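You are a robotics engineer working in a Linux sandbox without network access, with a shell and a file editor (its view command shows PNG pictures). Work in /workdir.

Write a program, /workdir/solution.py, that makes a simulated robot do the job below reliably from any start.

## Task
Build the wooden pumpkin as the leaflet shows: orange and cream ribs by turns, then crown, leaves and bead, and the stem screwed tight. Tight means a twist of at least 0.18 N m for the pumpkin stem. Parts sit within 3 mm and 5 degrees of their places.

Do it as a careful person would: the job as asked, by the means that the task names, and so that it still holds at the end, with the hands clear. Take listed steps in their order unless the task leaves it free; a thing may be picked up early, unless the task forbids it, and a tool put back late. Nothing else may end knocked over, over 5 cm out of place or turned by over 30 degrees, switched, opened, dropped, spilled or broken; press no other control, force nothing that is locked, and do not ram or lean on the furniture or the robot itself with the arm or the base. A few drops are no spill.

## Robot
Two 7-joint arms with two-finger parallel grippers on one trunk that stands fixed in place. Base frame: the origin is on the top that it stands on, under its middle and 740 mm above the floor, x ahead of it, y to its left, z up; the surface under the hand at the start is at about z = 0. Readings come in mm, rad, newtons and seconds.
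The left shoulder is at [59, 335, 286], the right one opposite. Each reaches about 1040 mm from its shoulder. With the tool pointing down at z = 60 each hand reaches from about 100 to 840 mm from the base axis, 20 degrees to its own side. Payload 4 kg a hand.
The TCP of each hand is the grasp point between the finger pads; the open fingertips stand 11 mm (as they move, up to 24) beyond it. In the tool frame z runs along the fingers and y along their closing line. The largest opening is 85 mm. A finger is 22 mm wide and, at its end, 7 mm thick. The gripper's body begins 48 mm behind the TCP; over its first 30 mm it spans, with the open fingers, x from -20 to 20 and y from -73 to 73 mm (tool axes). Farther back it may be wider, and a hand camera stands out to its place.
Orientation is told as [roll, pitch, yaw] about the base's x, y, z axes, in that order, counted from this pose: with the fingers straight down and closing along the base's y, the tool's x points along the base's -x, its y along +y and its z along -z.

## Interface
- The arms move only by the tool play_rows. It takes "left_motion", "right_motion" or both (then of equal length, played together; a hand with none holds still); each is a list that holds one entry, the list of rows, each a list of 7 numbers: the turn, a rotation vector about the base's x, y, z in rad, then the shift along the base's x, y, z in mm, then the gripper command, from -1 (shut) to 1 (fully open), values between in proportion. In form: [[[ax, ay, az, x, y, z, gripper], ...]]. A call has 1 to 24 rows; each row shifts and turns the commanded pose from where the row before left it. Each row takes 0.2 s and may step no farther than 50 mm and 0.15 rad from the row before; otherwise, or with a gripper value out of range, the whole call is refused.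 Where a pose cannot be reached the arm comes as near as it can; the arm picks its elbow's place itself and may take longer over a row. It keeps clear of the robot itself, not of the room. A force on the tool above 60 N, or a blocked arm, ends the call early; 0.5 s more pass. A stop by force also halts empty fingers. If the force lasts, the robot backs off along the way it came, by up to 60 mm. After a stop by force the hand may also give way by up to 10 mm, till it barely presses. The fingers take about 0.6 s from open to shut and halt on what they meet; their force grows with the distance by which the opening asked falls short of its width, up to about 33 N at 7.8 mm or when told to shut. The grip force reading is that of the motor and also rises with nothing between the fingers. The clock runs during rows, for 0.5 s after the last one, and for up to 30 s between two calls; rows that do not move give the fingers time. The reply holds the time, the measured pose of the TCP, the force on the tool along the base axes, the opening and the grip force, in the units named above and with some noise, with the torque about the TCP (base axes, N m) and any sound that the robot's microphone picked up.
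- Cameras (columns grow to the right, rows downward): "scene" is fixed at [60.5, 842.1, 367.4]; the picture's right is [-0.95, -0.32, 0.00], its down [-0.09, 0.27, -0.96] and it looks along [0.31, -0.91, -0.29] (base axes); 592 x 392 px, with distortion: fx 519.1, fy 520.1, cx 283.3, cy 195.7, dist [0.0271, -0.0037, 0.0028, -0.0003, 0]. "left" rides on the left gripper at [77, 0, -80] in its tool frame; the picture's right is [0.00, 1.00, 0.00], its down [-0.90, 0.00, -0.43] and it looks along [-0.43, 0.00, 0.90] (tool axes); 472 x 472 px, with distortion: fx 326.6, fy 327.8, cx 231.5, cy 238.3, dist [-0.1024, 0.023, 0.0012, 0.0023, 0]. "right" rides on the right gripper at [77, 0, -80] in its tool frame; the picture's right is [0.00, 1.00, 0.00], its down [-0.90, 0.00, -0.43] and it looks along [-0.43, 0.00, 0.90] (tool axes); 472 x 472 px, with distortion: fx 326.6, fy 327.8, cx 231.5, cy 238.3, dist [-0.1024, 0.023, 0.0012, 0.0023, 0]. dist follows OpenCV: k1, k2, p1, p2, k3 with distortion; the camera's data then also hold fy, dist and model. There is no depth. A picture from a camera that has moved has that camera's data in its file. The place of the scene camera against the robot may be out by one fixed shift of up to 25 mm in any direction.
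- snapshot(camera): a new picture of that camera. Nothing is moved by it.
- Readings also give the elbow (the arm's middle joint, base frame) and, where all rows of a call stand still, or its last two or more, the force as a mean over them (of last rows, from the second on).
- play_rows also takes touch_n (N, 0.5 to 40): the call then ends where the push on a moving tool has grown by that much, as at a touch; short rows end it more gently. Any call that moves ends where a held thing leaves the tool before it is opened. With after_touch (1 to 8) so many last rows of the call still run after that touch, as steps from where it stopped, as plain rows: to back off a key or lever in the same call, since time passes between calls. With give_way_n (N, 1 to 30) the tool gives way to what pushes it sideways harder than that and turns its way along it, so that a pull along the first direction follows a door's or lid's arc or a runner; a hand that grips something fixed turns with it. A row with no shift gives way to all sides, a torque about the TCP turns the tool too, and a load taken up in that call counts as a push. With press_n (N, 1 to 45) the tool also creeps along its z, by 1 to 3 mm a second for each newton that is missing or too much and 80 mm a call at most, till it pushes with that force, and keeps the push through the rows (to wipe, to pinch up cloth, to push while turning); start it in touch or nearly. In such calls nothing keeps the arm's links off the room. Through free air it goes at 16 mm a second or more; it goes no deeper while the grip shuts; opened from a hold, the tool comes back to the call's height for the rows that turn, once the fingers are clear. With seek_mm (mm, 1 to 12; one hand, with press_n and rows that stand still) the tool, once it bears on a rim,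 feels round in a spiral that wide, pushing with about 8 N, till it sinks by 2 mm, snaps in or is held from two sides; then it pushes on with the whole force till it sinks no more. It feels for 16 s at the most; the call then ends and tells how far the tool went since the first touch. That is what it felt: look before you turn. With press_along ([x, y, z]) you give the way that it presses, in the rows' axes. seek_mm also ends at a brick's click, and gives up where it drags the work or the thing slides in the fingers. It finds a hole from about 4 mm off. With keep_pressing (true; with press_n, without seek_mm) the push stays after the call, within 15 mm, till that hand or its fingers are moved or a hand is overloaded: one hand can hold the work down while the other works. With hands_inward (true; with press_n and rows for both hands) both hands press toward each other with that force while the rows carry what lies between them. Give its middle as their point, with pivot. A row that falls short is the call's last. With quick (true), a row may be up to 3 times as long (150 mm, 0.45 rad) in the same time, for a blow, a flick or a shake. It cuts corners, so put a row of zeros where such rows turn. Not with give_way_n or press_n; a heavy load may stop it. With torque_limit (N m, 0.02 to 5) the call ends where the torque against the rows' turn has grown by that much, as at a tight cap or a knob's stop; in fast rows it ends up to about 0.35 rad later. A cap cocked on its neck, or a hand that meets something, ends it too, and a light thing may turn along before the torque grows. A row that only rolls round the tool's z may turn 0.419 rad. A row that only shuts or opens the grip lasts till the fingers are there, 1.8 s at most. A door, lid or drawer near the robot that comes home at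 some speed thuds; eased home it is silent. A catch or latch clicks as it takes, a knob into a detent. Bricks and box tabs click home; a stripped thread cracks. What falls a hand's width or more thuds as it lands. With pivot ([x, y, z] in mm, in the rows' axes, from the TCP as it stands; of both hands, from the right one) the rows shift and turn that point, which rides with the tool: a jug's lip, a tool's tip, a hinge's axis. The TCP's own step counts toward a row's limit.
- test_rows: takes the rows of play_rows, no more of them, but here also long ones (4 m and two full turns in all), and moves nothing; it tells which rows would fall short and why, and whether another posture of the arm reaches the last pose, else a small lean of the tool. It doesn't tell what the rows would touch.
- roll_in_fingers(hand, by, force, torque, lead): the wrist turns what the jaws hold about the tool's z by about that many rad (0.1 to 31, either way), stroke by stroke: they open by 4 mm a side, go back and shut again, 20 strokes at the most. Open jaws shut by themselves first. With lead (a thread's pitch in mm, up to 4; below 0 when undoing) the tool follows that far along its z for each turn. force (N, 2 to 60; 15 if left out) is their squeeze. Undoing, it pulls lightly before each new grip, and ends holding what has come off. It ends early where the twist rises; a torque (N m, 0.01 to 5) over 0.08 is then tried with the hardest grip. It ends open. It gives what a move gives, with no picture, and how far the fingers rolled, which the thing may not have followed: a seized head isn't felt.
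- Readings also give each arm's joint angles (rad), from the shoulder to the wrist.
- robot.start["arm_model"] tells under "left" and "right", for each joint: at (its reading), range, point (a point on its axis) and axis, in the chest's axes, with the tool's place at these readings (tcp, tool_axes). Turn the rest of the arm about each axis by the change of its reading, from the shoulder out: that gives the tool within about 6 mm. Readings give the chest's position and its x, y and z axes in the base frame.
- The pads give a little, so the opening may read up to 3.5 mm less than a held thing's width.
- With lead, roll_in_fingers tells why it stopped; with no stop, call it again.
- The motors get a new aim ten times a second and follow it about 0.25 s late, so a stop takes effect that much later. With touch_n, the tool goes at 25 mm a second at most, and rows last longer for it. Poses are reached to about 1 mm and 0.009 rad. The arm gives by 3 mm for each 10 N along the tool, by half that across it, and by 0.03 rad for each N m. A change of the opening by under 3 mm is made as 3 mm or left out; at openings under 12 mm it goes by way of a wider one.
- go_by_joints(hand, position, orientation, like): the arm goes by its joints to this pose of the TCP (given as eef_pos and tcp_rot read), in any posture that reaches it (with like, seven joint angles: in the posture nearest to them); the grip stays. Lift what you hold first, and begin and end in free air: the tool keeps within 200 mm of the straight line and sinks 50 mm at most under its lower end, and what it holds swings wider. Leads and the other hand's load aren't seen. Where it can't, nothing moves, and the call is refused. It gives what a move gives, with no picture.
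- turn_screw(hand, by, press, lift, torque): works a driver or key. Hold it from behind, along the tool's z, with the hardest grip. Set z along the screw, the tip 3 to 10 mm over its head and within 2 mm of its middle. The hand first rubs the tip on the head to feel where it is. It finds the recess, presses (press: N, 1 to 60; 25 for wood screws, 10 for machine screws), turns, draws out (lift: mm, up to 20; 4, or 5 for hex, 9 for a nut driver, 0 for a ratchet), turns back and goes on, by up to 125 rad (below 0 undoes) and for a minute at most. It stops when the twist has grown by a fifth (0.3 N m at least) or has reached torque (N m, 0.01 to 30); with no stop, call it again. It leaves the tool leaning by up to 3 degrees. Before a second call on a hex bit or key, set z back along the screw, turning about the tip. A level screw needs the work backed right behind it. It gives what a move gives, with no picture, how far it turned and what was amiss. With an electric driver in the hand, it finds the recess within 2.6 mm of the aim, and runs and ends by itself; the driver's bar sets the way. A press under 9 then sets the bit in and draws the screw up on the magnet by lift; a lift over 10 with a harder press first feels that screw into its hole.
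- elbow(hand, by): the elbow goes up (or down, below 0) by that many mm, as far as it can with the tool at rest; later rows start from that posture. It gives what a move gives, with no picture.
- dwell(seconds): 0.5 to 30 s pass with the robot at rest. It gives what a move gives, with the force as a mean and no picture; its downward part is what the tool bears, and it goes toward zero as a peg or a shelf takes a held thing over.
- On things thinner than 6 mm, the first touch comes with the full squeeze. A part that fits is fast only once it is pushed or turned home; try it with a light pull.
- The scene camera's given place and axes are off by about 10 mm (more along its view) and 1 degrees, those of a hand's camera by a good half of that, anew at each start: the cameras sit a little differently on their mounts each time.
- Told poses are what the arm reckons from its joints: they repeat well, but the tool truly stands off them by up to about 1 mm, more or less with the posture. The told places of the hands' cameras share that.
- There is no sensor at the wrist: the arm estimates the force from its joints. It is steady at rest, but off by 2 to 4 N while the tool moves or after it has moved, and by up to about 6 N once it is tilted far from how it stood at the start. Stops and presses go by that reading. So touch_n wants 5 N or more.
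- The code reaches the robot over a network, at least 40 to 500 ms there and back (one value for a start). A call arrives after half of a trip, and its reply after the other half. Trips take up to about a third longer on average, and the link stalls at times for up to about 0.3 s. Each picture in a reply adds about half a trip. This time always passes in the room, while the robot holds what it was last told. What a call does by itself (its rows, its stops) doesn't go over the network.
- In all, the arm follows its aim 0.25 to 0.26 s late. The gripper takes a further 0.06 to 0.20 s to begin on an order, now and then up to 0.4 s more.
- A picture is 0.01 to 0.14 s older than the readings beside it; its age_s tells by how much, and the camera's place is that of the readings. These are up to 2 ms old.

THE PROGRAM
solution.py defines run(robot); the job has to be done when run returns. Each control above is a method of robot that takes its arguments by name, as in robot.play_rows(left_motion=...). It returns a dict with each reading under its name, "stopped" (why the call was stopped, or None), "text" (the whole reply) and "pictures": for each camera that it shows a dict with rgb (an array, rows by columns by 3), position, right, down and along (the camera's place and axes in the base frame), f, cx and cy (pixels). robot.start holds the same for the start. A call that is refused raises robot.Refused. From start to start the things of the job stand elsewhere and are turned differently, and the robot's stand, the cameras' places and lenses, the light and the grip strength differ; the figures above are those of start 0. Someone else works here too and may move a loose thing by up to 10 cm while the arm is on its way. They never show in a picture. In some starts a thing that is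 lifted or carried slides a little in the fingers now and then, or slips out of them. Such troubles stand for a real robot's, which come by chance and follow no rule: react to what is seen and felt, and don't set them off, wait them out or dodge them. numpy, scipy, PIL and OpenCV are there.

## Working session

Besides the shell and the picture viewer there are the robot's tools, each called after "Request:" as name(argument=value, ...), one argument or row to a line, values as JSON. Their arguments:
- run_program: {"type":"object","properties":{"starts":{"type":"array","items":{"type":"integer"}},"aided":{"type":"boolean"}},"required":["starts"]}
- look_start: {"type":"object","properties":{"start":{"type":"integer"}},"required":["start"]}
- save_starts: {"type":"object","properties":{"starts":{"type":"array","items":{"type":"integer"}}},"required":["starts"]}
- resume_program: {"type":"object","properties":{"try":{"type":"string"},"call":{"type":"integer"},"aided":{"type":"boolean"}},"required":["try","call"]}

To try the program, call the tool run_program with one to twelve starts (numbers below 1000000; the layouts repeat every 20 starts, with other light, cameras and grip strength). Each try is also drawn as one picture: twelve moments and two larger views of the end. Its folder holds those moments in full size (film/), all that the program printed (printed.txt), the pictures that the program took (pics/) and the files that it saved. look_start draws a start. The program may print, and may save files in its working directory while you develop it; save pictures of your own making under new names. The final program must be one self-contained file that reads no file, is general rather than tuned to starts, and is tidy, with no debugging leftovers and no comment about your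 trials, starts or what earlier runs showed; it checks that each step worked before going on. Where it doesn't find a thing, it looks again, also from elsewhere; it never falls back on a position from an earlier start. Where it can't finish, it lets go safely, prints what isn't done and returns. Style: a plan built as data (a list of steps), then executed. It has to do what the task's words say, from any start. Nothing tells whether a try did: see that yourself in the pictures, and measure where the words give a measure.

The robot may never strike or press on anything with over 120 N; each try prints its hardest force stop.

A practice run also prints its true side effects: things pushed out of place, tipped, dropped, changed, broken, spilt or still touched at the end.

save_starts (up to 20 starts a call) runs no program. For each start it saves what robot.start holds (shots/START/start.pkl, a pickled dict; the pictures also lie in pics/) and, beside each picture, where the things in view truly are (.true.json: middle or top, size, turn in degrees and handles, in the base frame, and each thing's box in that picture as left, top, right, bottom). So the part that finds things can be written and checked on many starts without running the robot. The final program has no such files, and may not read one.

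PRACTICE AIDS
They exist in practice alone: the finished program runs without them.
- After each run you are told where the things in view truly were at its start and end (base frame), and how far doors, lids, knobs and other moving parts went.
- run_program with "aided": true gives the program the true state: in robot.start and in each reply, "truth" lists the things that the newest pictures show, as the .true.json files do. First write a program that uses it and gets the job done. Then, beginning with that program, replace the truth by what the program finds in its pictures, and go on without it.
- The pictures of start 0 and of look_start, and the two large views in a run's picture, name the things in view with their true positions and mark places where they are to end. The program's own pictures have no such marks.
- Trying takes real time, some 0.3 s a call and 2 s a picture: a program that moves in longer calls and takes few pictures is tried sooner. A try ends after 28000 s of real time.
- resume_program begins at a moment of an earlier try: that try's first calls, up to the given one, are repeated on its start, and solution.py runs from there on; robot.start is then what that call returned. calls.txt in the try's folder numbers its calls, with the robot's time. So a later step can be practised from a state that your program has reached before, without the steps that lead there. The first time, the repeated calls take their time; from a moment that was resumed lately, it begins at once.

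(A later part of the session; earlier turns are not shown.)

View /workdir/pics/m0.png

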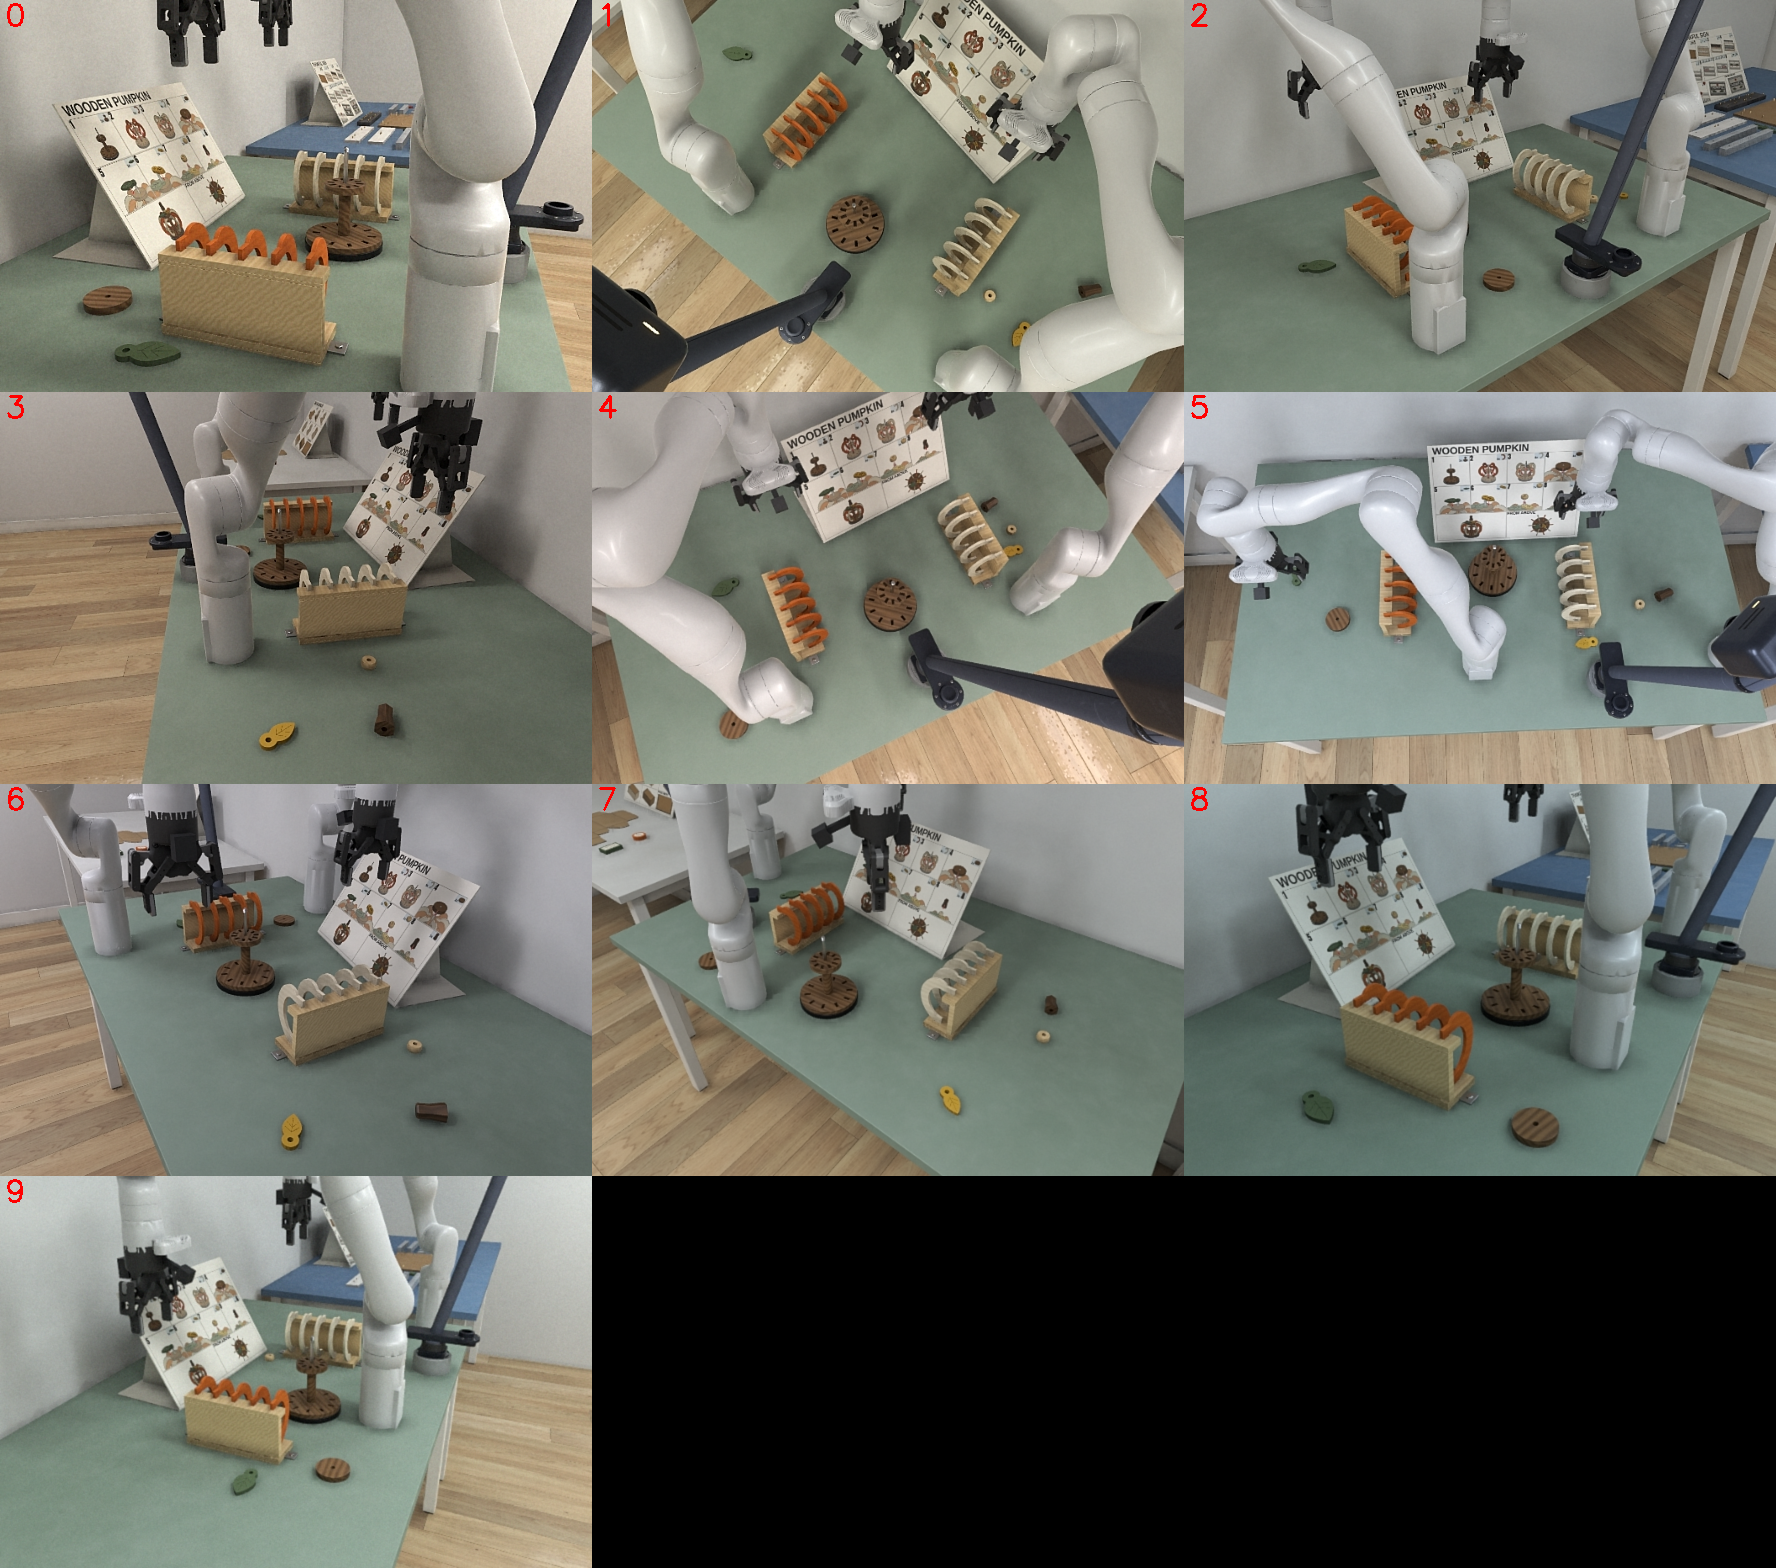

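View /workdir/pics/m1.png

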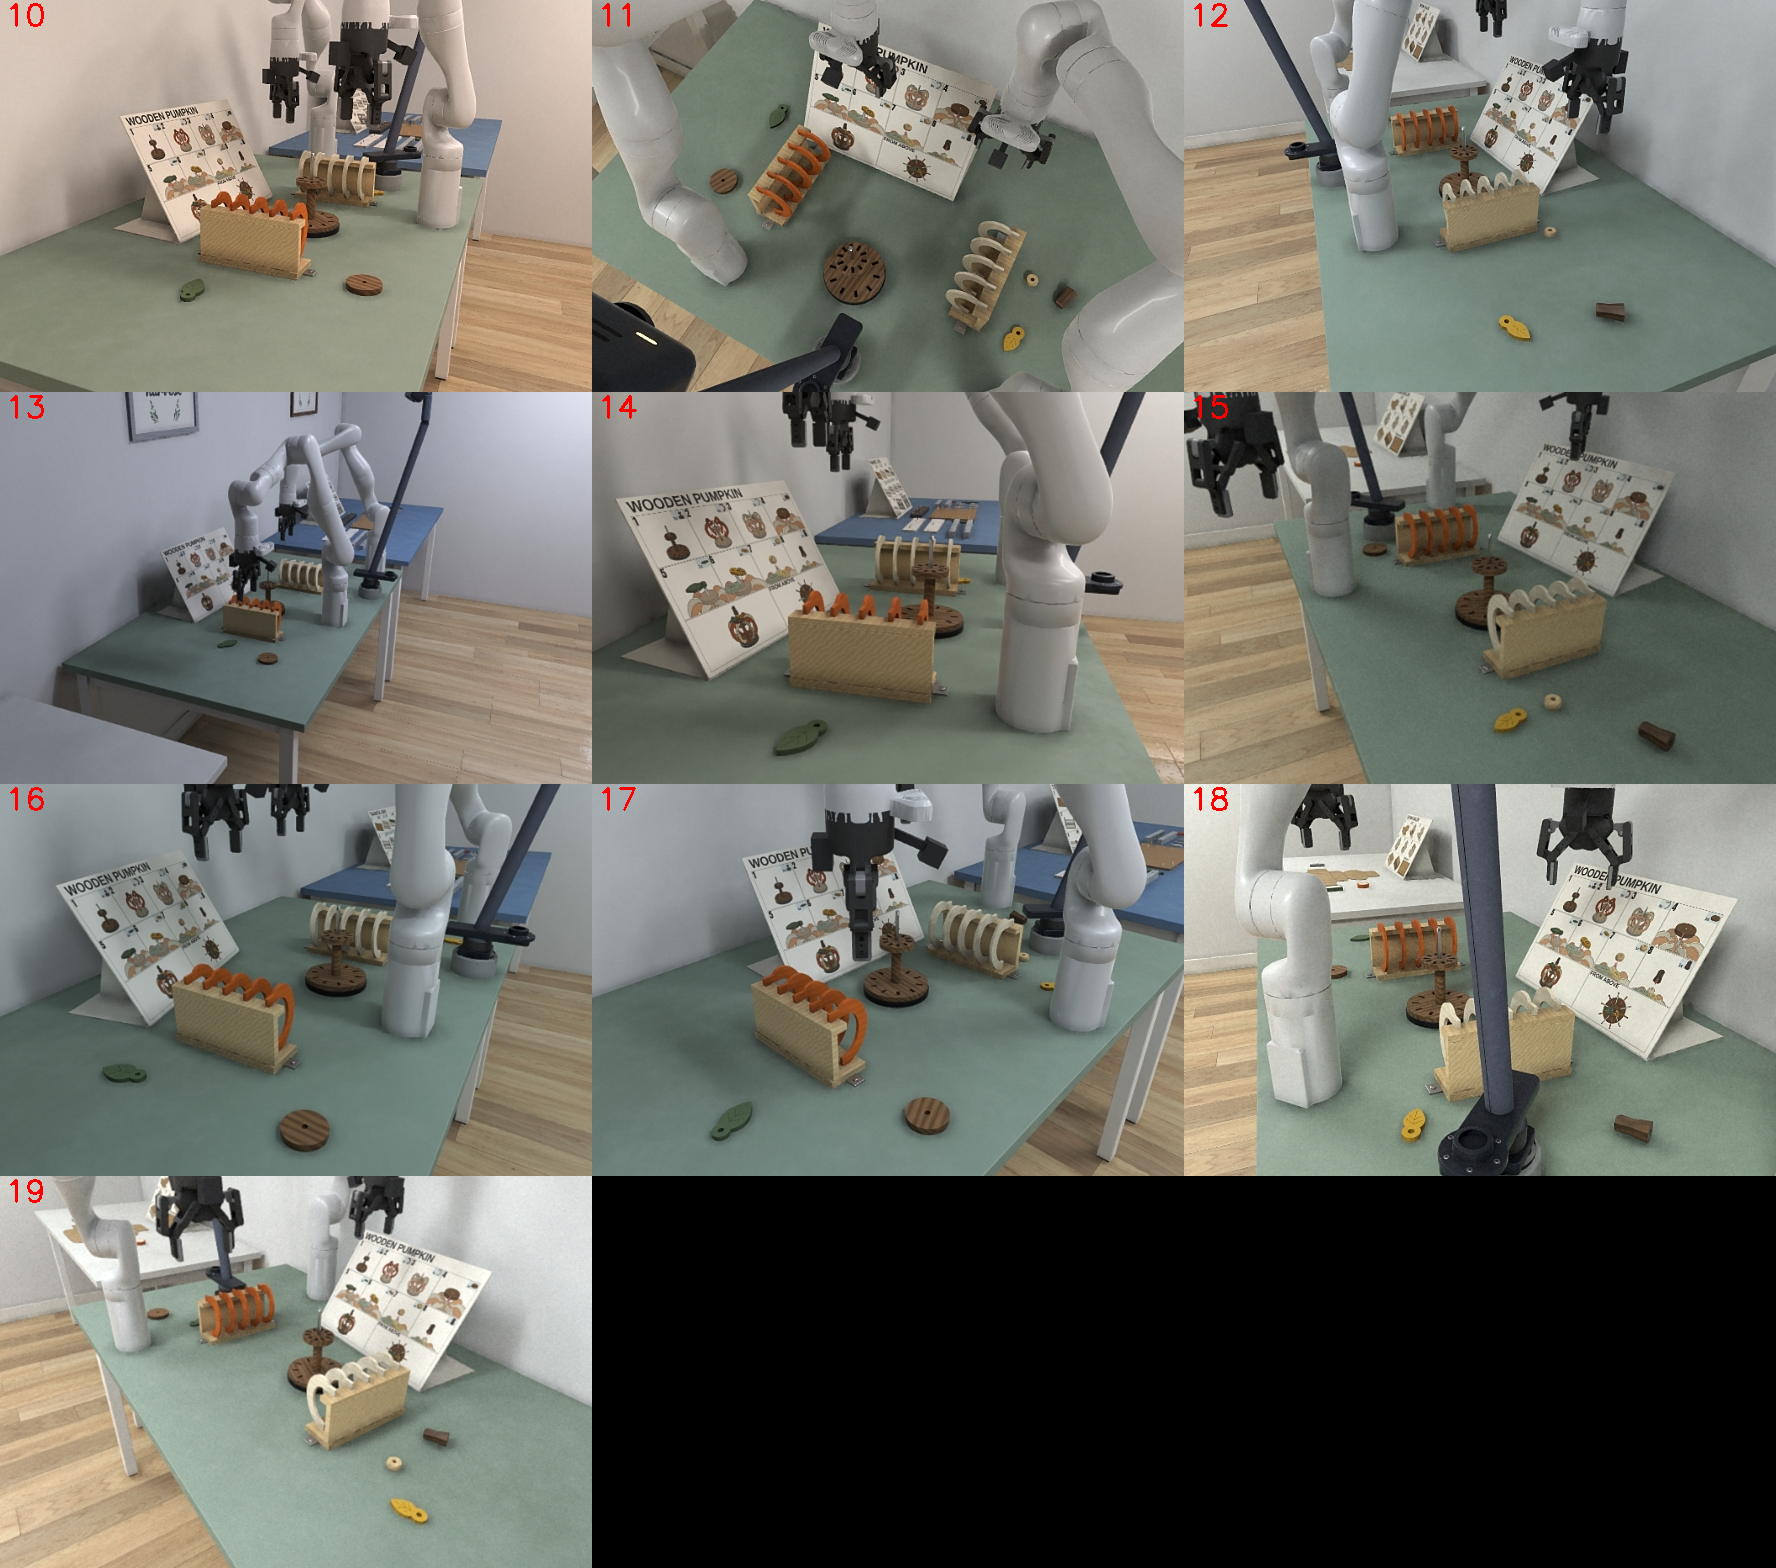

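```bash
cd /workdir; mkdir -p dev; cat > dev/lib0.py <<'E'
import numpy as np, cv2, pickle, time
from scipy.spatial.transform import Rotation as Rot
R0=np.diag([-1.,1.,-1.])
def rz(a): return Rot.from_rotvec([0,0,a]).as_matrix()
def ry(a): return Rot.from_rotvec([0,a,0]).as_matrix()
def rx(a): return Rot.from_rotvec([a,0,0]).as_matrix()
def rpy2R(r): return Rot.from_euler('xyz',r).as_matrix()@R0
def R2rpy(R): return Rot.from_matrix(R@R0.T).as_euler('xyz')
D=np.radians
class Bot:
    def __init__(s,robot):
        s.r=robot; s.last=robot.start; s.g={h:float(np.clip(robot.start[h+'_width']/42.5-1,-1,1)) for h in('left','right')}
        for h in s.g:
            if robot.start[h+'_gripper_force']>5: s.g[h]=-1
        s.shots=[]
    def pose(s,h): return np.array(s.last[h+'_eef_pos']),rpy2R(s.last[h+'_tcp_rot'])
    def rows(s,h,rows,**k):
        r=s.r.play_rows(**{h+'_motion':[[list(map(float,x)) for x in rows]]},**k); s.last=r
        if r['stopped']: print('STOPPED',r['stopped'])
        return r
    def go(s,h,p,R=None,step=40,rstep=0.14,**k):
        for it in range(6):
            p0,Rc=s.pose(h)
            if R is None: R=Rc
            d=np.array(p)-p0; rv=Rot.from_matrix(R@Rc.T).as_rotvec()
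            n=int(max(1,np.ceil(np.linalg.norm(d)/step),np.ceil(np.linalg.norm(rv)/rstep)))
            m=min(n,24)
            r=s.rows(h,[[*(rv/n),*(d/n),s.g[h]]]*m,**k)
            if m==n or r['stopped']: break
        p0,Rc=s.pose(h)
        print('go',h,np.round(p,1),'err',np.round(p0-p,1),np.round(Rot.from_matrix(Rc@R.T).as_rotvec(),3),'F',r[h+'_wrist_force'],'t',r['time'])
        return r
    def grip(s,h,g,n=1):
        s.g[h]=g; r=s.rows(h,[[0,0,0,0,0,0,g]]*n); print('grip',r[h+'_width'],r[h+'_gripper_force']); return r
    def snap(s,c,name=None):
        r=s.r.snapshot(camera=c); p=r['pictures'][c]
        s.shots.append(dict(name=name,cam=c,pic=p,read={k:v for k,v in r.items() if k!='pictures'}))
        if name: cv2.imwrite(name+'.png',p['rgb'][...,::-1])
        pickle.dump(s.shots,open('shots.pkl','wb'))
        return r
    def cam_to(s,h,target,R,dist):
        along=R@np.array([-0.4312,0,0.9023]); c=np.array(target)-along*dist
        return s.go(h,c-R@np.array([77,0,-80.]),R)
E
cat > dev/e1.py <<'E'
def run(robot):
    b=Bot(robot)
    print(robot.start.keys())
    r=b.go('left',[350,100,330],ry(D(-35))@R0)
    print(r['text']); print(r.keys(), r['pictures'].keys())
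    for i,(y,z,x) in enumerate([(90,200,640),(-20,200,640),(-120,200,640),(-120,110,590),(-20,110,590),(90,110,590)]):
        b.cam_to('left',[x,y,z],ry(D(-30))@R0,200)
        r=b.snap('left',f'leaf{i}')
    print(r['text'])
    b.go('left',[350,100,330],R0)
    b.cam_to('left',[251,-18,100],ry(D(25))@R0,230); b.snap('left','base0')
    b.cam_to('left',[251,-18,100],R0,230); b.snap('left','base1')
    b.go('left',[300,100,300],R0)
    b.go('left',[400,282,260],R0)
    b.go('left',[450,282,230],ry(D(30))@R0); b.snap('left','rack0')
    b.go('left',[384,282,180],R0); b.snap('left','rack1')
    b.go('left',[384,282,300],R0)
E
cat dev/lib0.py dev/e1.py > solution.py
```

```text
(no output)
```

Request:
run_program(
  starts=[0],
  aided=true,
)

```text
start 0: the program ran to its end; ended at 33 s after 25 calls; force stops 0; side effects: none; picture: runs/003_start0/film.png
truly, at the start (base frame, mm): pumpkin base middle [251.0, -18.0, 92.0], turned 150.0 degrees; orange rib middle [216.0, 282.0, 69.0], turned -90.0 degrees; orange rib middle [258.0, 282.0, 69.0], turned -90.0 degrees; orange rib middle [300.0, 282.0, 69.0], turned -90.0 degrees; orange rib middle [342.0, 282.0, 69.0], turned -90.0 degrees; orange rib middle [384.0, 282.0, 69.0], turned -90.0 degrees; cream rib middle [216.0, -183.0, 69.0], turned 90.0 degrees; cream rib middle [258.0, -183.0, 69.0], turned 90.0 degrees; cream rib middle [300.0, -183.0, 69.0], turned 90.0 degrees; cream rib middle [342.0, -183.0, 69.0], turned 90.0 degrees; cream rib middle [384.0, -183.0, 69.0], turned 90.0 degrees; crown disc middle [521.0, 295.0, 6.0], turned -165.0 degrees; large leaf middle [394.0, 387.0, 4.0], turned -164.0 degrees; small leaf middle [345.0, -400.0, 4.0], turned -70.0 degrees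; pumpkin stem middle [400.0, -477.0, 12.0], turned -122.0 degrees; leaflet middle [625.0, -23.0, 133.0], turned -88.0 degrees
truly, at the end (base frame, mm): pumpkin base middle [251.0, -18.0, 92.0], turned 150.0 degrees; orange rib middle [216.0, 282.0, 69.0], turned -90.0 degrees; orange rib middle [258.0, 282.0, 69.0], turned -90.0 degrees; orange rib middle [300.0, 282.0, 69.0], turned -90.0 degrees; orange rib middle [342.0, 282.0, 69.0], turned -90.0 degrees; orange rib middle [384.0, 282.0, 69.0], turned -90.0 degrees; cream rib middle [216.0, -183.0, 69.0], turned 90.0 degrees; cream rib middle [258.0, -183.0, 69.0], turned 90.0 degrees; cream rib middle [300.0, -183.0, 69.0], turned 90.0 degrees; cream rib middle [342.0, -183.0, 69.0], turned 90.0 degrees; cream rib middle [384.0, -183.0, 69.0], turned 90.0 degrees; crown disc middle [521.0, 295.0, 6.0], turned -165.0 degrees; large leaf middle [394.0, 387.0, 4.0], turned -164.0 degrees; small leaf middle [345.0, -400.0, 4.0], turned -70.0 degrees; pumpkin stem middle [400.0, -477.0, 12.0], turned -122.0 degrees; leaflet middle [625.0, -23.0, 133.0], turned -88.0 degrees
100.1, 330.3]
left_tcp_rot: [0.0, -0.616, 0.005]
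left_wrist_force: [0.4, 0.7, 1.2]
left_moment: [0.01, 0.44, -0.11]
left_width: 85.1
left_gripper_force: 0.1
left_joint angles: [-0.295, -0.208, -1.164, 2.025, 0.384, 0.838, 2.03]
left_elbow: [-30.9, 312.1, 695.9]
right_eef_pos: [469.3, -274.2, 354.6]
right_tcp_rot: [0.0, 0.0, -0.002]
right_wrist_force: [-0.1, -0.2, -0.2]
right_moment: [0.03, 0.01, 0.01]
right_width: 85.1
right_gripper_force: 0.0
right_joint angles: [-0.642, 0.508, -1.29, 1.4, 0.487, 1.587, 2.538]
right_elbow: [214.1, -457.1, 656.1]
left joints allow a turn about the tool's z of: [1.222, -2.967]
chest position: [0.0, 0.0, 285.8]
chest axes: [[1.0, 0.0, 0.0], [0.0, 1.0, 0.0], [0.0, 0.0, 1.0]]
dict_keys(['stopped', 'text', 'time', 'left_eef_pos', 'left_tcp_rot', 'left_wrist_force', 'left_moment', 'left_width', 'left_gripper_force', 'left_joint angles', 'left_elbow', 'right_eef_pos', 'right_tcp_rot', 'right_wrist_force', 'right_moment', 'right_width', 'right_gripper_force', 'right_joint angles', 'right_elbow', "left joints allow a turn about the tool's z of", 'chest position', 'chest axes', 'truth', 'pictures']) dict_keys([])
go left [581.8  90.  282.4] err [ 0.6 -0.6 -0.4] [ 0.002  0.007 -0.01 ] F [0.2, -0.7, 2.0] t 4.4
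go left [581.8 -20.  282.4] err [0.3 1.4 0.1] [ 0.002 -0.001  0.003] F [-0.3, -1.1, 1.5] t 7.0
go left [ 581.8 -120.   282.4] err [ 0.  -0.9  0.1] [-0.002 -0.002  0.002] F [0.8, -0.4, 0.9] t 9.5
go left [ 531.8 -120.   192.4] err [-0.6  0.1 -0.1] [-0.002 -0.005  0.003] F [0.0, 0.2, -0.9] t 11.3
go left [531.8 -20.  192.4] err [-0.3  0.4 -0.1] [-0.006  0.004 -0.008] F [1.5, 0.6, 1.3] t 13.2
go left [531.8  90.  192.4] err [ 0.6 -0.7  0.6] [ 0.004  0.004 -0.002] F [1.0, -0.4, 1.6] t 15.0
taken
go left [350 100 330] err [-0.2 -0.1 -0.6] [ 0.002 -0.005  0.002] F [0.3, -1.4, 0.6] t 17.4
go left [284.8 -18.  225. ] err [-0.3  0.   0.6] [ 0.005  0.004 -0.   ] F [1.6, -0.5, -2.1] t 19.9
go left [228.8 -18.  227.5] err [-0.2 -0.3 -1. ] [-0.007  0.003  0.003] F [-0.2, -1.6, -0.4] t 22.8
go left [300 100 300] err [ 0.4  0.3 -0.6] [-0.001  0.    -0.002] F [0.2, -1.7, 0.1] t 24.8
go left [400 282 260] err [ 1.1  0.7 -0.1] [0.    0.002 0.   ] F [1.0, -0.8, 0.3] t 26.8
go left [450 282 230] err [-0.8 -1.3  0.8] [ 0.004 -0.002  0.002] F [1.6, -2.4, -0.5] t 28.4
go left [384 282 180] err [-0.2  0.8 -0.4] [ 0.005 -0.002 -0.003] F [1.0, -0.4, -0.5] t 30.4
go left [384 282 300] err [-0.6  0.   0.5] [-0.003 -0.002 -0.004] F [-1.1, -0.8, 0.6] t 32.4
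```

```bash
cd /workdir; ls -R runs/003_start0 | head -70; cat runs/003_start0/calls.txt | head; head -c 600 runs/003_start0/printed.txt; python3 -c "
import cv2,numpy as np
d='runs/003_start0/'
L=[cv2.rotate(cv2.imread(d+f'leaf{i}.png'),cv2.ROTATE_180) for i in range(6)]
cv2.imwrite('pics/a.png',np.vstack([np.hstack(L[:3]),np.hstack(L[3:][::-1])]))
L=[cv2.imread(d+f'{i}.png') for i in ['base0','base1','rack0','rack1']]
cv2.imwrite('pics/b.png',cv2.resize(np.vstack([np.hstack(L[:2]),np.hstack(L[2:])]),None,fx=1.4,fy=1.4,interpolation=cv2.INTER_CUBIC))
"
```

```text
runs/003_start0:
base0.png
base1.png
calls.txt
film
film.png
leaf0.png
leaf1.png
leaf2.png
leaf3.png
leaf4.png
leaf5.png
pics
printed.txt
rack0.png
rack1.png
shots.pkl
solution.py

runs/003_start0/film:
00_0s.png
01_7s.png
02_7s.png
03_13s.png
04_13s.png
05_20s.png
06_20s.png
07_27s.png
08_27s.png
09_32s.png
10_32s.png
11_33s.png

runs/003_start0/pics:
000_left.json
000_left.png
000_right.json
000_right.png
000_scene.json
000_scene.png
003_left.json
003_left.png
006_left.json
006_left.png
008_left.json
008_left.png
010_left.json
010_left.png
013_left.json
013_left.png
015_left.json
015_left.png
019_left.json
019_left.png
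021_left.json
021_left.png
026_left.json
026_left.png
028_left.json
028_left.png
1 1.7 s play_rows
2 4.4 s play_rows
3 4.7 s snapshot
4 7.0 s play_rows
5 7.2 s snapshot
6 9.5 s play_rows
7 9.8 s snapshot
8 11.3 s play_rows
9 11.6 s snapshot
10 13.2 s play_rows
dict_keys(['stopped', 'text', 'time', 'left_eef_pos', 'left_tcp_rot', 'left_wrist_force', 'left_moment', 'left_width', 'left_gripper_force', 'left_joint angles', 'left_elbow', 'right_eef_pos', 'right_tcp_rot', 'right_wrist_force', 'right_moment', 'right_width', 'right_gripper_force', 'right_joint angles', 'right_elbow', 'chest position', 'chest axes', 'truth', 'pictures', 'arm_model'])
go left [350 100 330] err [-0.4  0.1  0.3] [ 0.    -0.005  0.005] F [0.4, 0.7, 1.2] t 1.7
time: 1.7
left_eef_pos: [349.6, 100.1, 330.3]
left_tcp_rot: [0.0, -0.616, 0.005]
left_wrist_force: [0.4, 0.7, 1.2]
left_m
```

View /workdir/pics/a.png

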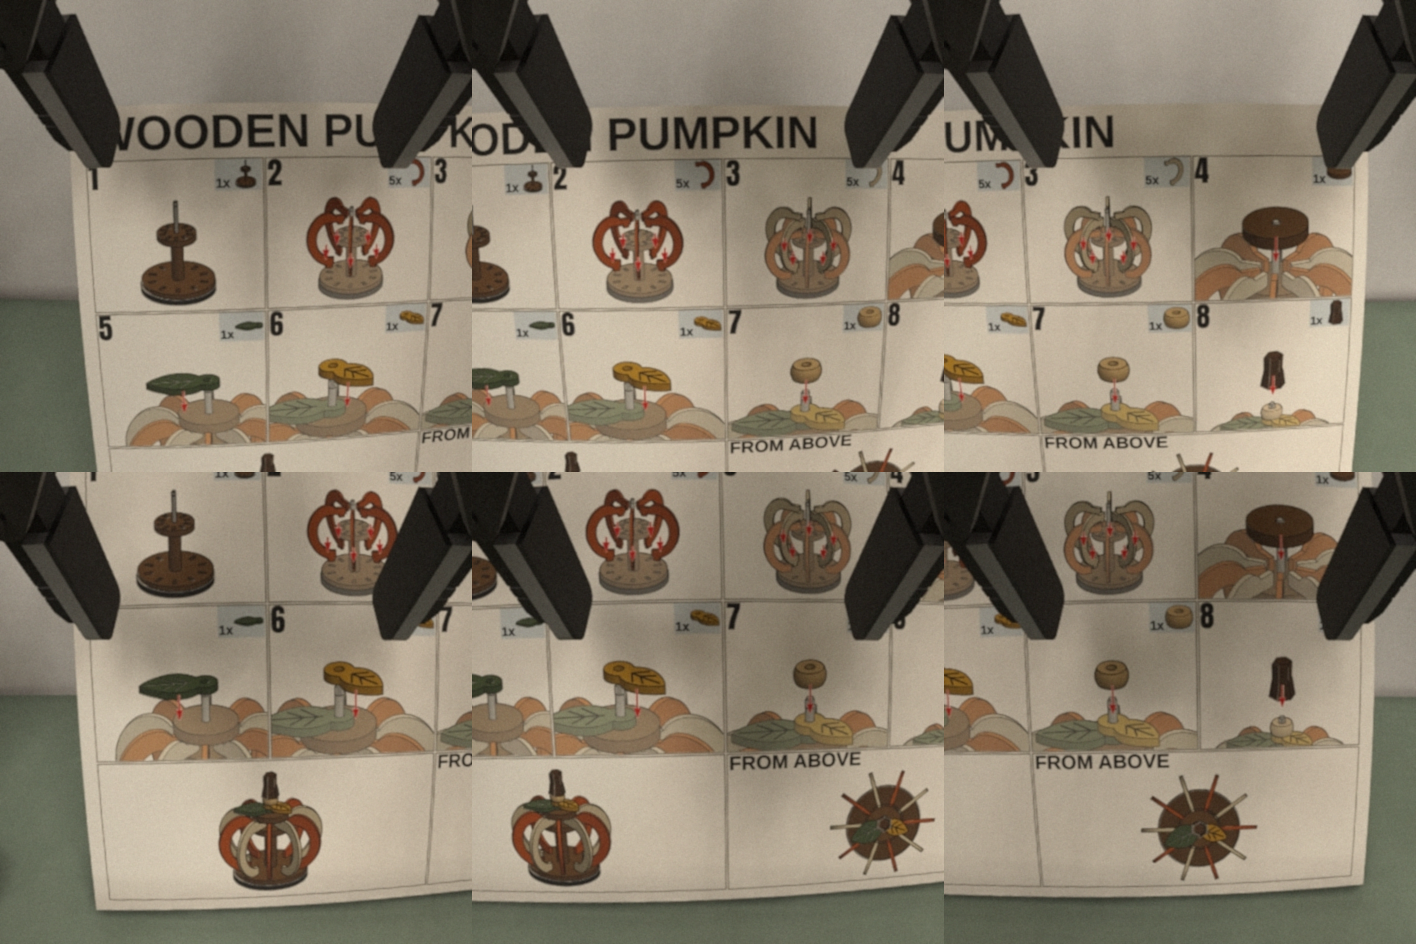

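View /workdir/pics/b.png

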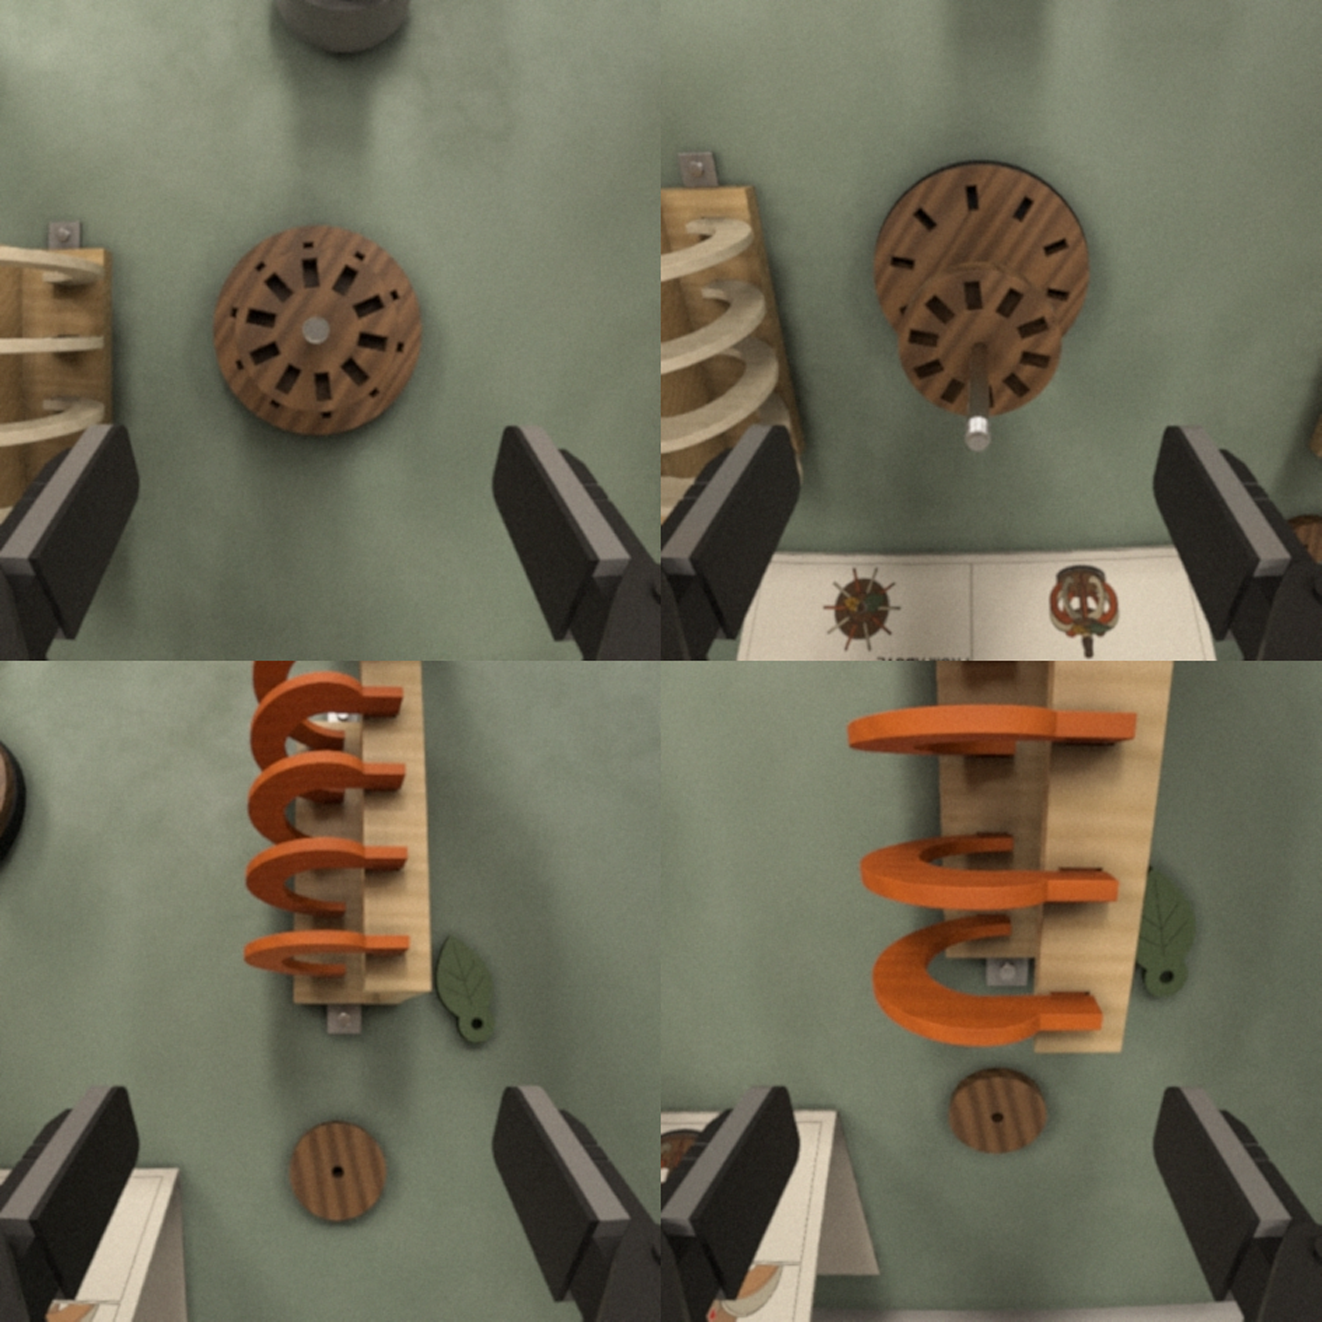

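```bash
cd /workdir; cat > dev/e2.py <<'E'
def run(robot):
    b=Bot(robot)
    b.go('right',[450,-400,350],R0)
    b.go('left',[350,100,330],ry(D(-35))@R0)
    b.grip('left',1)
    # camera normal to the leaflet, close
    for i,(x,y,z,d) in enumerate([(560,-125,45,135),(557,75,45,135),(600,-170,125,135),(600,-70,125,135)]):
        b.cam_to('left',[x-40,y,z+60],ry(D(-5))@R0,d+40)
        b.cam_to('left',[x,y,z],ry(D(-5))@R0,d+15)
        b.snap('left',f'leaf{i}')
    b.go('left',[400,100,330],R0)
    b.go('left',[450,282,300],ry(D(30))@R0)
    b.cam_to('left',[384,282,70],ry(D(62))@R0,260); b.snap('left','rack0')
    b.cam_to('left',[384,282,70],ry(D(75))@R0,230); b.snap('left','rack1')
    b.cam_to('left',[384,282,70],ry(D(85))@R0,200); b.snap('left','rack2')
    b.cam_to('left',[384,282,70],ry(D(62))@R0,260)
    b.go('left',[450,282,300],ry(D(30))@R0)
    b.go('left',[400,282,300],R0)
    for i,(x,y) in enumerate([(521,295),(394,400)]):
        b.go('left',[x,y,300],R0)
        b.cam_to('left',[x,y+20*i,10],ry(D(20))@R0,170+100*i); b.snap('left',f'part{i}')
        b.go('left',[x,y,300],R0)
    for i,(x,y) in enumerate([(345,-400),(400,-477)]):
        b.cam_to('right',[x,y,10],ry(D(20))@R0,150); b.snap('right',f'part{i+2}')
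    b.cam_to('right',[400,-477,12],rz(D(58))@ry(D(-20))@R0,150); b.snap('right',f'part4')
    b.cam_to('right',[400,-477,12],rz(D(58))@ry(D(65))@R0,170); b.snap('right',f'part5')
    b.cam_to('right',[400,-477,12],rz(D(-30))@ry(D(-10))@R0,150); b.snap('right',f'part6')
    b.go('right',[300,-400,350],R0); b.snap('right','part7')
E
cat dev/lib0.py dev/e2.py > solution.py
```

```text
(no output)
```

Request:
run_program(
  starts=[0],
  aided=true,
)

```text
start 0: the program ran to its end; ended at 71 s after 46 calls; force stops 0; side effects: none; picture: runs/004_start0/film.png
truly, at the start (base frame, mm): pumpkin base middle [251.0, -18.0, 92.0], turned 150.0 degrees; orange rib middle [216.0, 282.0, 69.0], turned -90.0 degrees; orange rib middle [258.0, 282.0, 69.0], turned -90.0 degrees; orange rib middle [300.0, 282.0, 69.0], turned -90.0 degrees; orange rib middle [342.0, 282.0, 69.0], turned -90.0 degrees; orange rib middle [384.0, 282.0, 69.0], turned -90.0 degrees; cream rib middle [216.0, -183.0, 69.0], turned 90.0 degrees; cream rib middle [258.0, -183.0, 69.0], turned 90.0 degrees; cream rib middle [300.0, -183.0, 69.0], turned 90.0 degrees; cream rib middle [342.0, -183.0, 69.0], turned 90.0 degrees; cream rib middle [384.0, -183.0, 69.0], turned 90.0 degrees; crown disc middle [521.0, 295.0, 6.0], turned -165.0 degrees; large leaf middle [394.0, 387.0, 4.0], turned -164.0 degrees; small leaf middle [345.0, -400.0, 4.0], turned -70.0 degrees; pumpkin stem middle [400.0, -477.0, 12.0], turned -122.0 degrees; leaflet middle [625.0, -23.0, 133.0], turned -88.0 degrees
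truly, at the end (base frame, mm): pumpkin base middle [251.0, -18.0, 92.0], turned 150.0 degrees; orange rib middle [216.0, 282.0, 69.0], turned -90.0 degrees; orange rib middle [258.0, 282.0, 69.0], turned -90.0 degrees; orange rib middle [300.0, 282.0, 69.0], turned -90.0 degrees; orange rib middle [342.0, 282.0, 69.0], turned -90.0 degrees; orange rib middle [384.0, 282.0, 69.0], turned -90.0 degrees; cream rib middle [216.0, -183.0, 69.0], turned 90.0 degrees; cream rib middle [258.0, -183.0, 69.0], turned 90.0 degrees; cream rib middle [300.0, -183.0, 69.0], turned 90.0 degrees; cream rib middle [342.0, -183.0, 69.0], turned 90.0 degrees; cream rib middle [384.0, -183.0, 69.0], turned 90.0 degrees; crown disc middle [521.0, 295.0, 6.0], turned -165.0 degrees; large leaf middle [394.0, 387.0, 4.0], turned -164.0 degrees; small leaf middle [345.0, -400.0, 4.0], turned -70.0 degrees; wooden bead middle [262.0, -276.0, 7.0], turned -12.0 degrees; pumpkin stem middle [400.0, -477.0, 12.0], turned -122.0 degrees
 [-0.003  0.    -0.   ] F [0.4, -0.2, -1.1] t 12.0
go left [564.4  75.  101.2] err [-0.3  1.1 -0.3] [ 0.001 -0.004  0.   ] F [-0.4, -0.9, 1.1] t 14.2
go left [ 554.7 -170.   262.7] err [-1.   6.8 -3.8] [-0.002  0.    -0.   ] F [0.8, -0.7, 0.8] t 17.5
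go left [ 607.4 -170.   181.2] err [-37.2   5.2  49.5] [-0.003 -0.004 -0.   ] F [0.3, -0.7, 0.1] t 18.7
go left [554.7 -70.  262.7] err [ 0.4 -0.7  1. ] [-0.003 -0.004 -0.002] F [0.4, -1.1, -0.4] t 21.7
go left [607.4 -70.  181.2] err [-0.1  0.2  1.1] [-0.002 -0.002 -0.002] F [1.4, -1.0, 1.0] t 23.8
go left [400 100 330] err [ 0.6  0.  -1.1] [ 0.005  0.004 -0.002] F [0.8, -0.6, -0.3] t 27.4
go left [450 282 300] err [-0.2  0.1  0.2] [ 0.    -0.004  0.001] F [0.2, -1.3, -1.8] t 30.0
go left [504.  282.  173.6] err [-33.    0.3  74.6] [-0.    -0.332  0.004] F [-0.4, -2.8, -0.7] t 33.4
go left [501.4 282.  124.4] err [-29.1   0.4 122.1] [ 0.    -0.559  0.004] F [-2.0, -3.0, -0.9] t 34.9
go left [483.3 282.   88. ] err [-10.9   0.7 156.6] [-0.003 -0.727  0.006] F [-1.2, -3.0, -1.2] t 36.4
go left [504.  282.  173.6] err [-31.6   0.6  70. ] [-0.003 -0.323  0.004] F [-0.5, -3.0, -1.8] t 37.8
go left [450 282 300] err [ 0.3  0.  -0.5] [ 0.004 -0.002  0.005] F [1.3, -2.4, -0.4] t 39.0
go left [400 282 300] err [-0.8  0.1  0.1] [-0.003  0.003  0.   ] F [0.9, -0.9, 0.0] t 40.8
go left [521 295 300] err [ 0.8 -0.6 -0.4] [-0.002  0.002  0.   ] F [0.7, -1.7, -0.8] t 42.4
go left [549.6 295.   77.7] err [0.2 0.7 0.5] [-0.    -0.005 -0.002] F [-1.0, -1.2, -2.2] t 44.4
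go left [521 295 300] err [-1.1 -0.2  0.8] [ 0.002 -0.002 -0.003] F [1.5, -1.0, 0.5] t 47.0
go left [394 400 300] err [ 0.7 -0.4 -0.2] [-0.002 -0.     0.003] F [1.2, -0.9, -0.4] t 49.0
go left [412.9 420.  177.2] err [-0.1  0.4 -0.8] [ 0.     0.007 -0.005] F [0.6, -2.5, 0.6] t 50.6
go left [394 400 300] err [-0.6 -0.5  0.5] [ 0.003 -0.007 -0.002] F [1.0, -1.1, 0.3] t 52.6
go right [ 375.5 -400.    57.8] err [-0.2  0.1 -0.5] [0.002 0.002 0.004] F [0.5, 0.8, 0.3] t 55.0
go right [ 430.5 -477.    57.8] err [ 0.9 -0.7  0.9] [-0.002 -0.002 -0.004] F [-0.3, 2.5, -0.1] t 57.0
go right [ 396.1 -483.2   68.2] err [ 7.7  3.5 -2. ] [-0.087  0.158 -0.249] F [0.1, 1.0, 0.4] t 60.5
go right [ 436.1 -419.3   39.7] err [-2.1 -1.   0. ] [ 0.009 -0.012 -0.003] F [1.9, 2.3, -0.7] t 63.8
go right [ 402.2 -478.3   68.6] err [-1.   0.8  0.7] [-0.002 -0.003 -0.003] F [0.0, 1.1, -1.5] t 67.8
go right [ 300 -400  350] err [ 1.1 -0.5 -0.6] [0.004 0.    0.004] F [-0.7, 0.5, -0.8] t 70.6
```

```bash
cd /workdir; python3 -c "
import cv2,numpy as np
d='runs/004_start0/'
L=[cv2.rotate(cv2.imread(d+f'leaf{i}.png'),cv2.ROTATE_180) for i in [0,1,3]]
L+=[cv2.imread(d+f'{i}.png') for i in ['rack0','part0','part1','part2','part3','part4','part5','part6','part7']]
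cv2.imwrite('pics/a.png',np.vstack([np.hstack(L[i*4:i*4+4]) for i in range(3)]))
"
```

```text
(no output)
```

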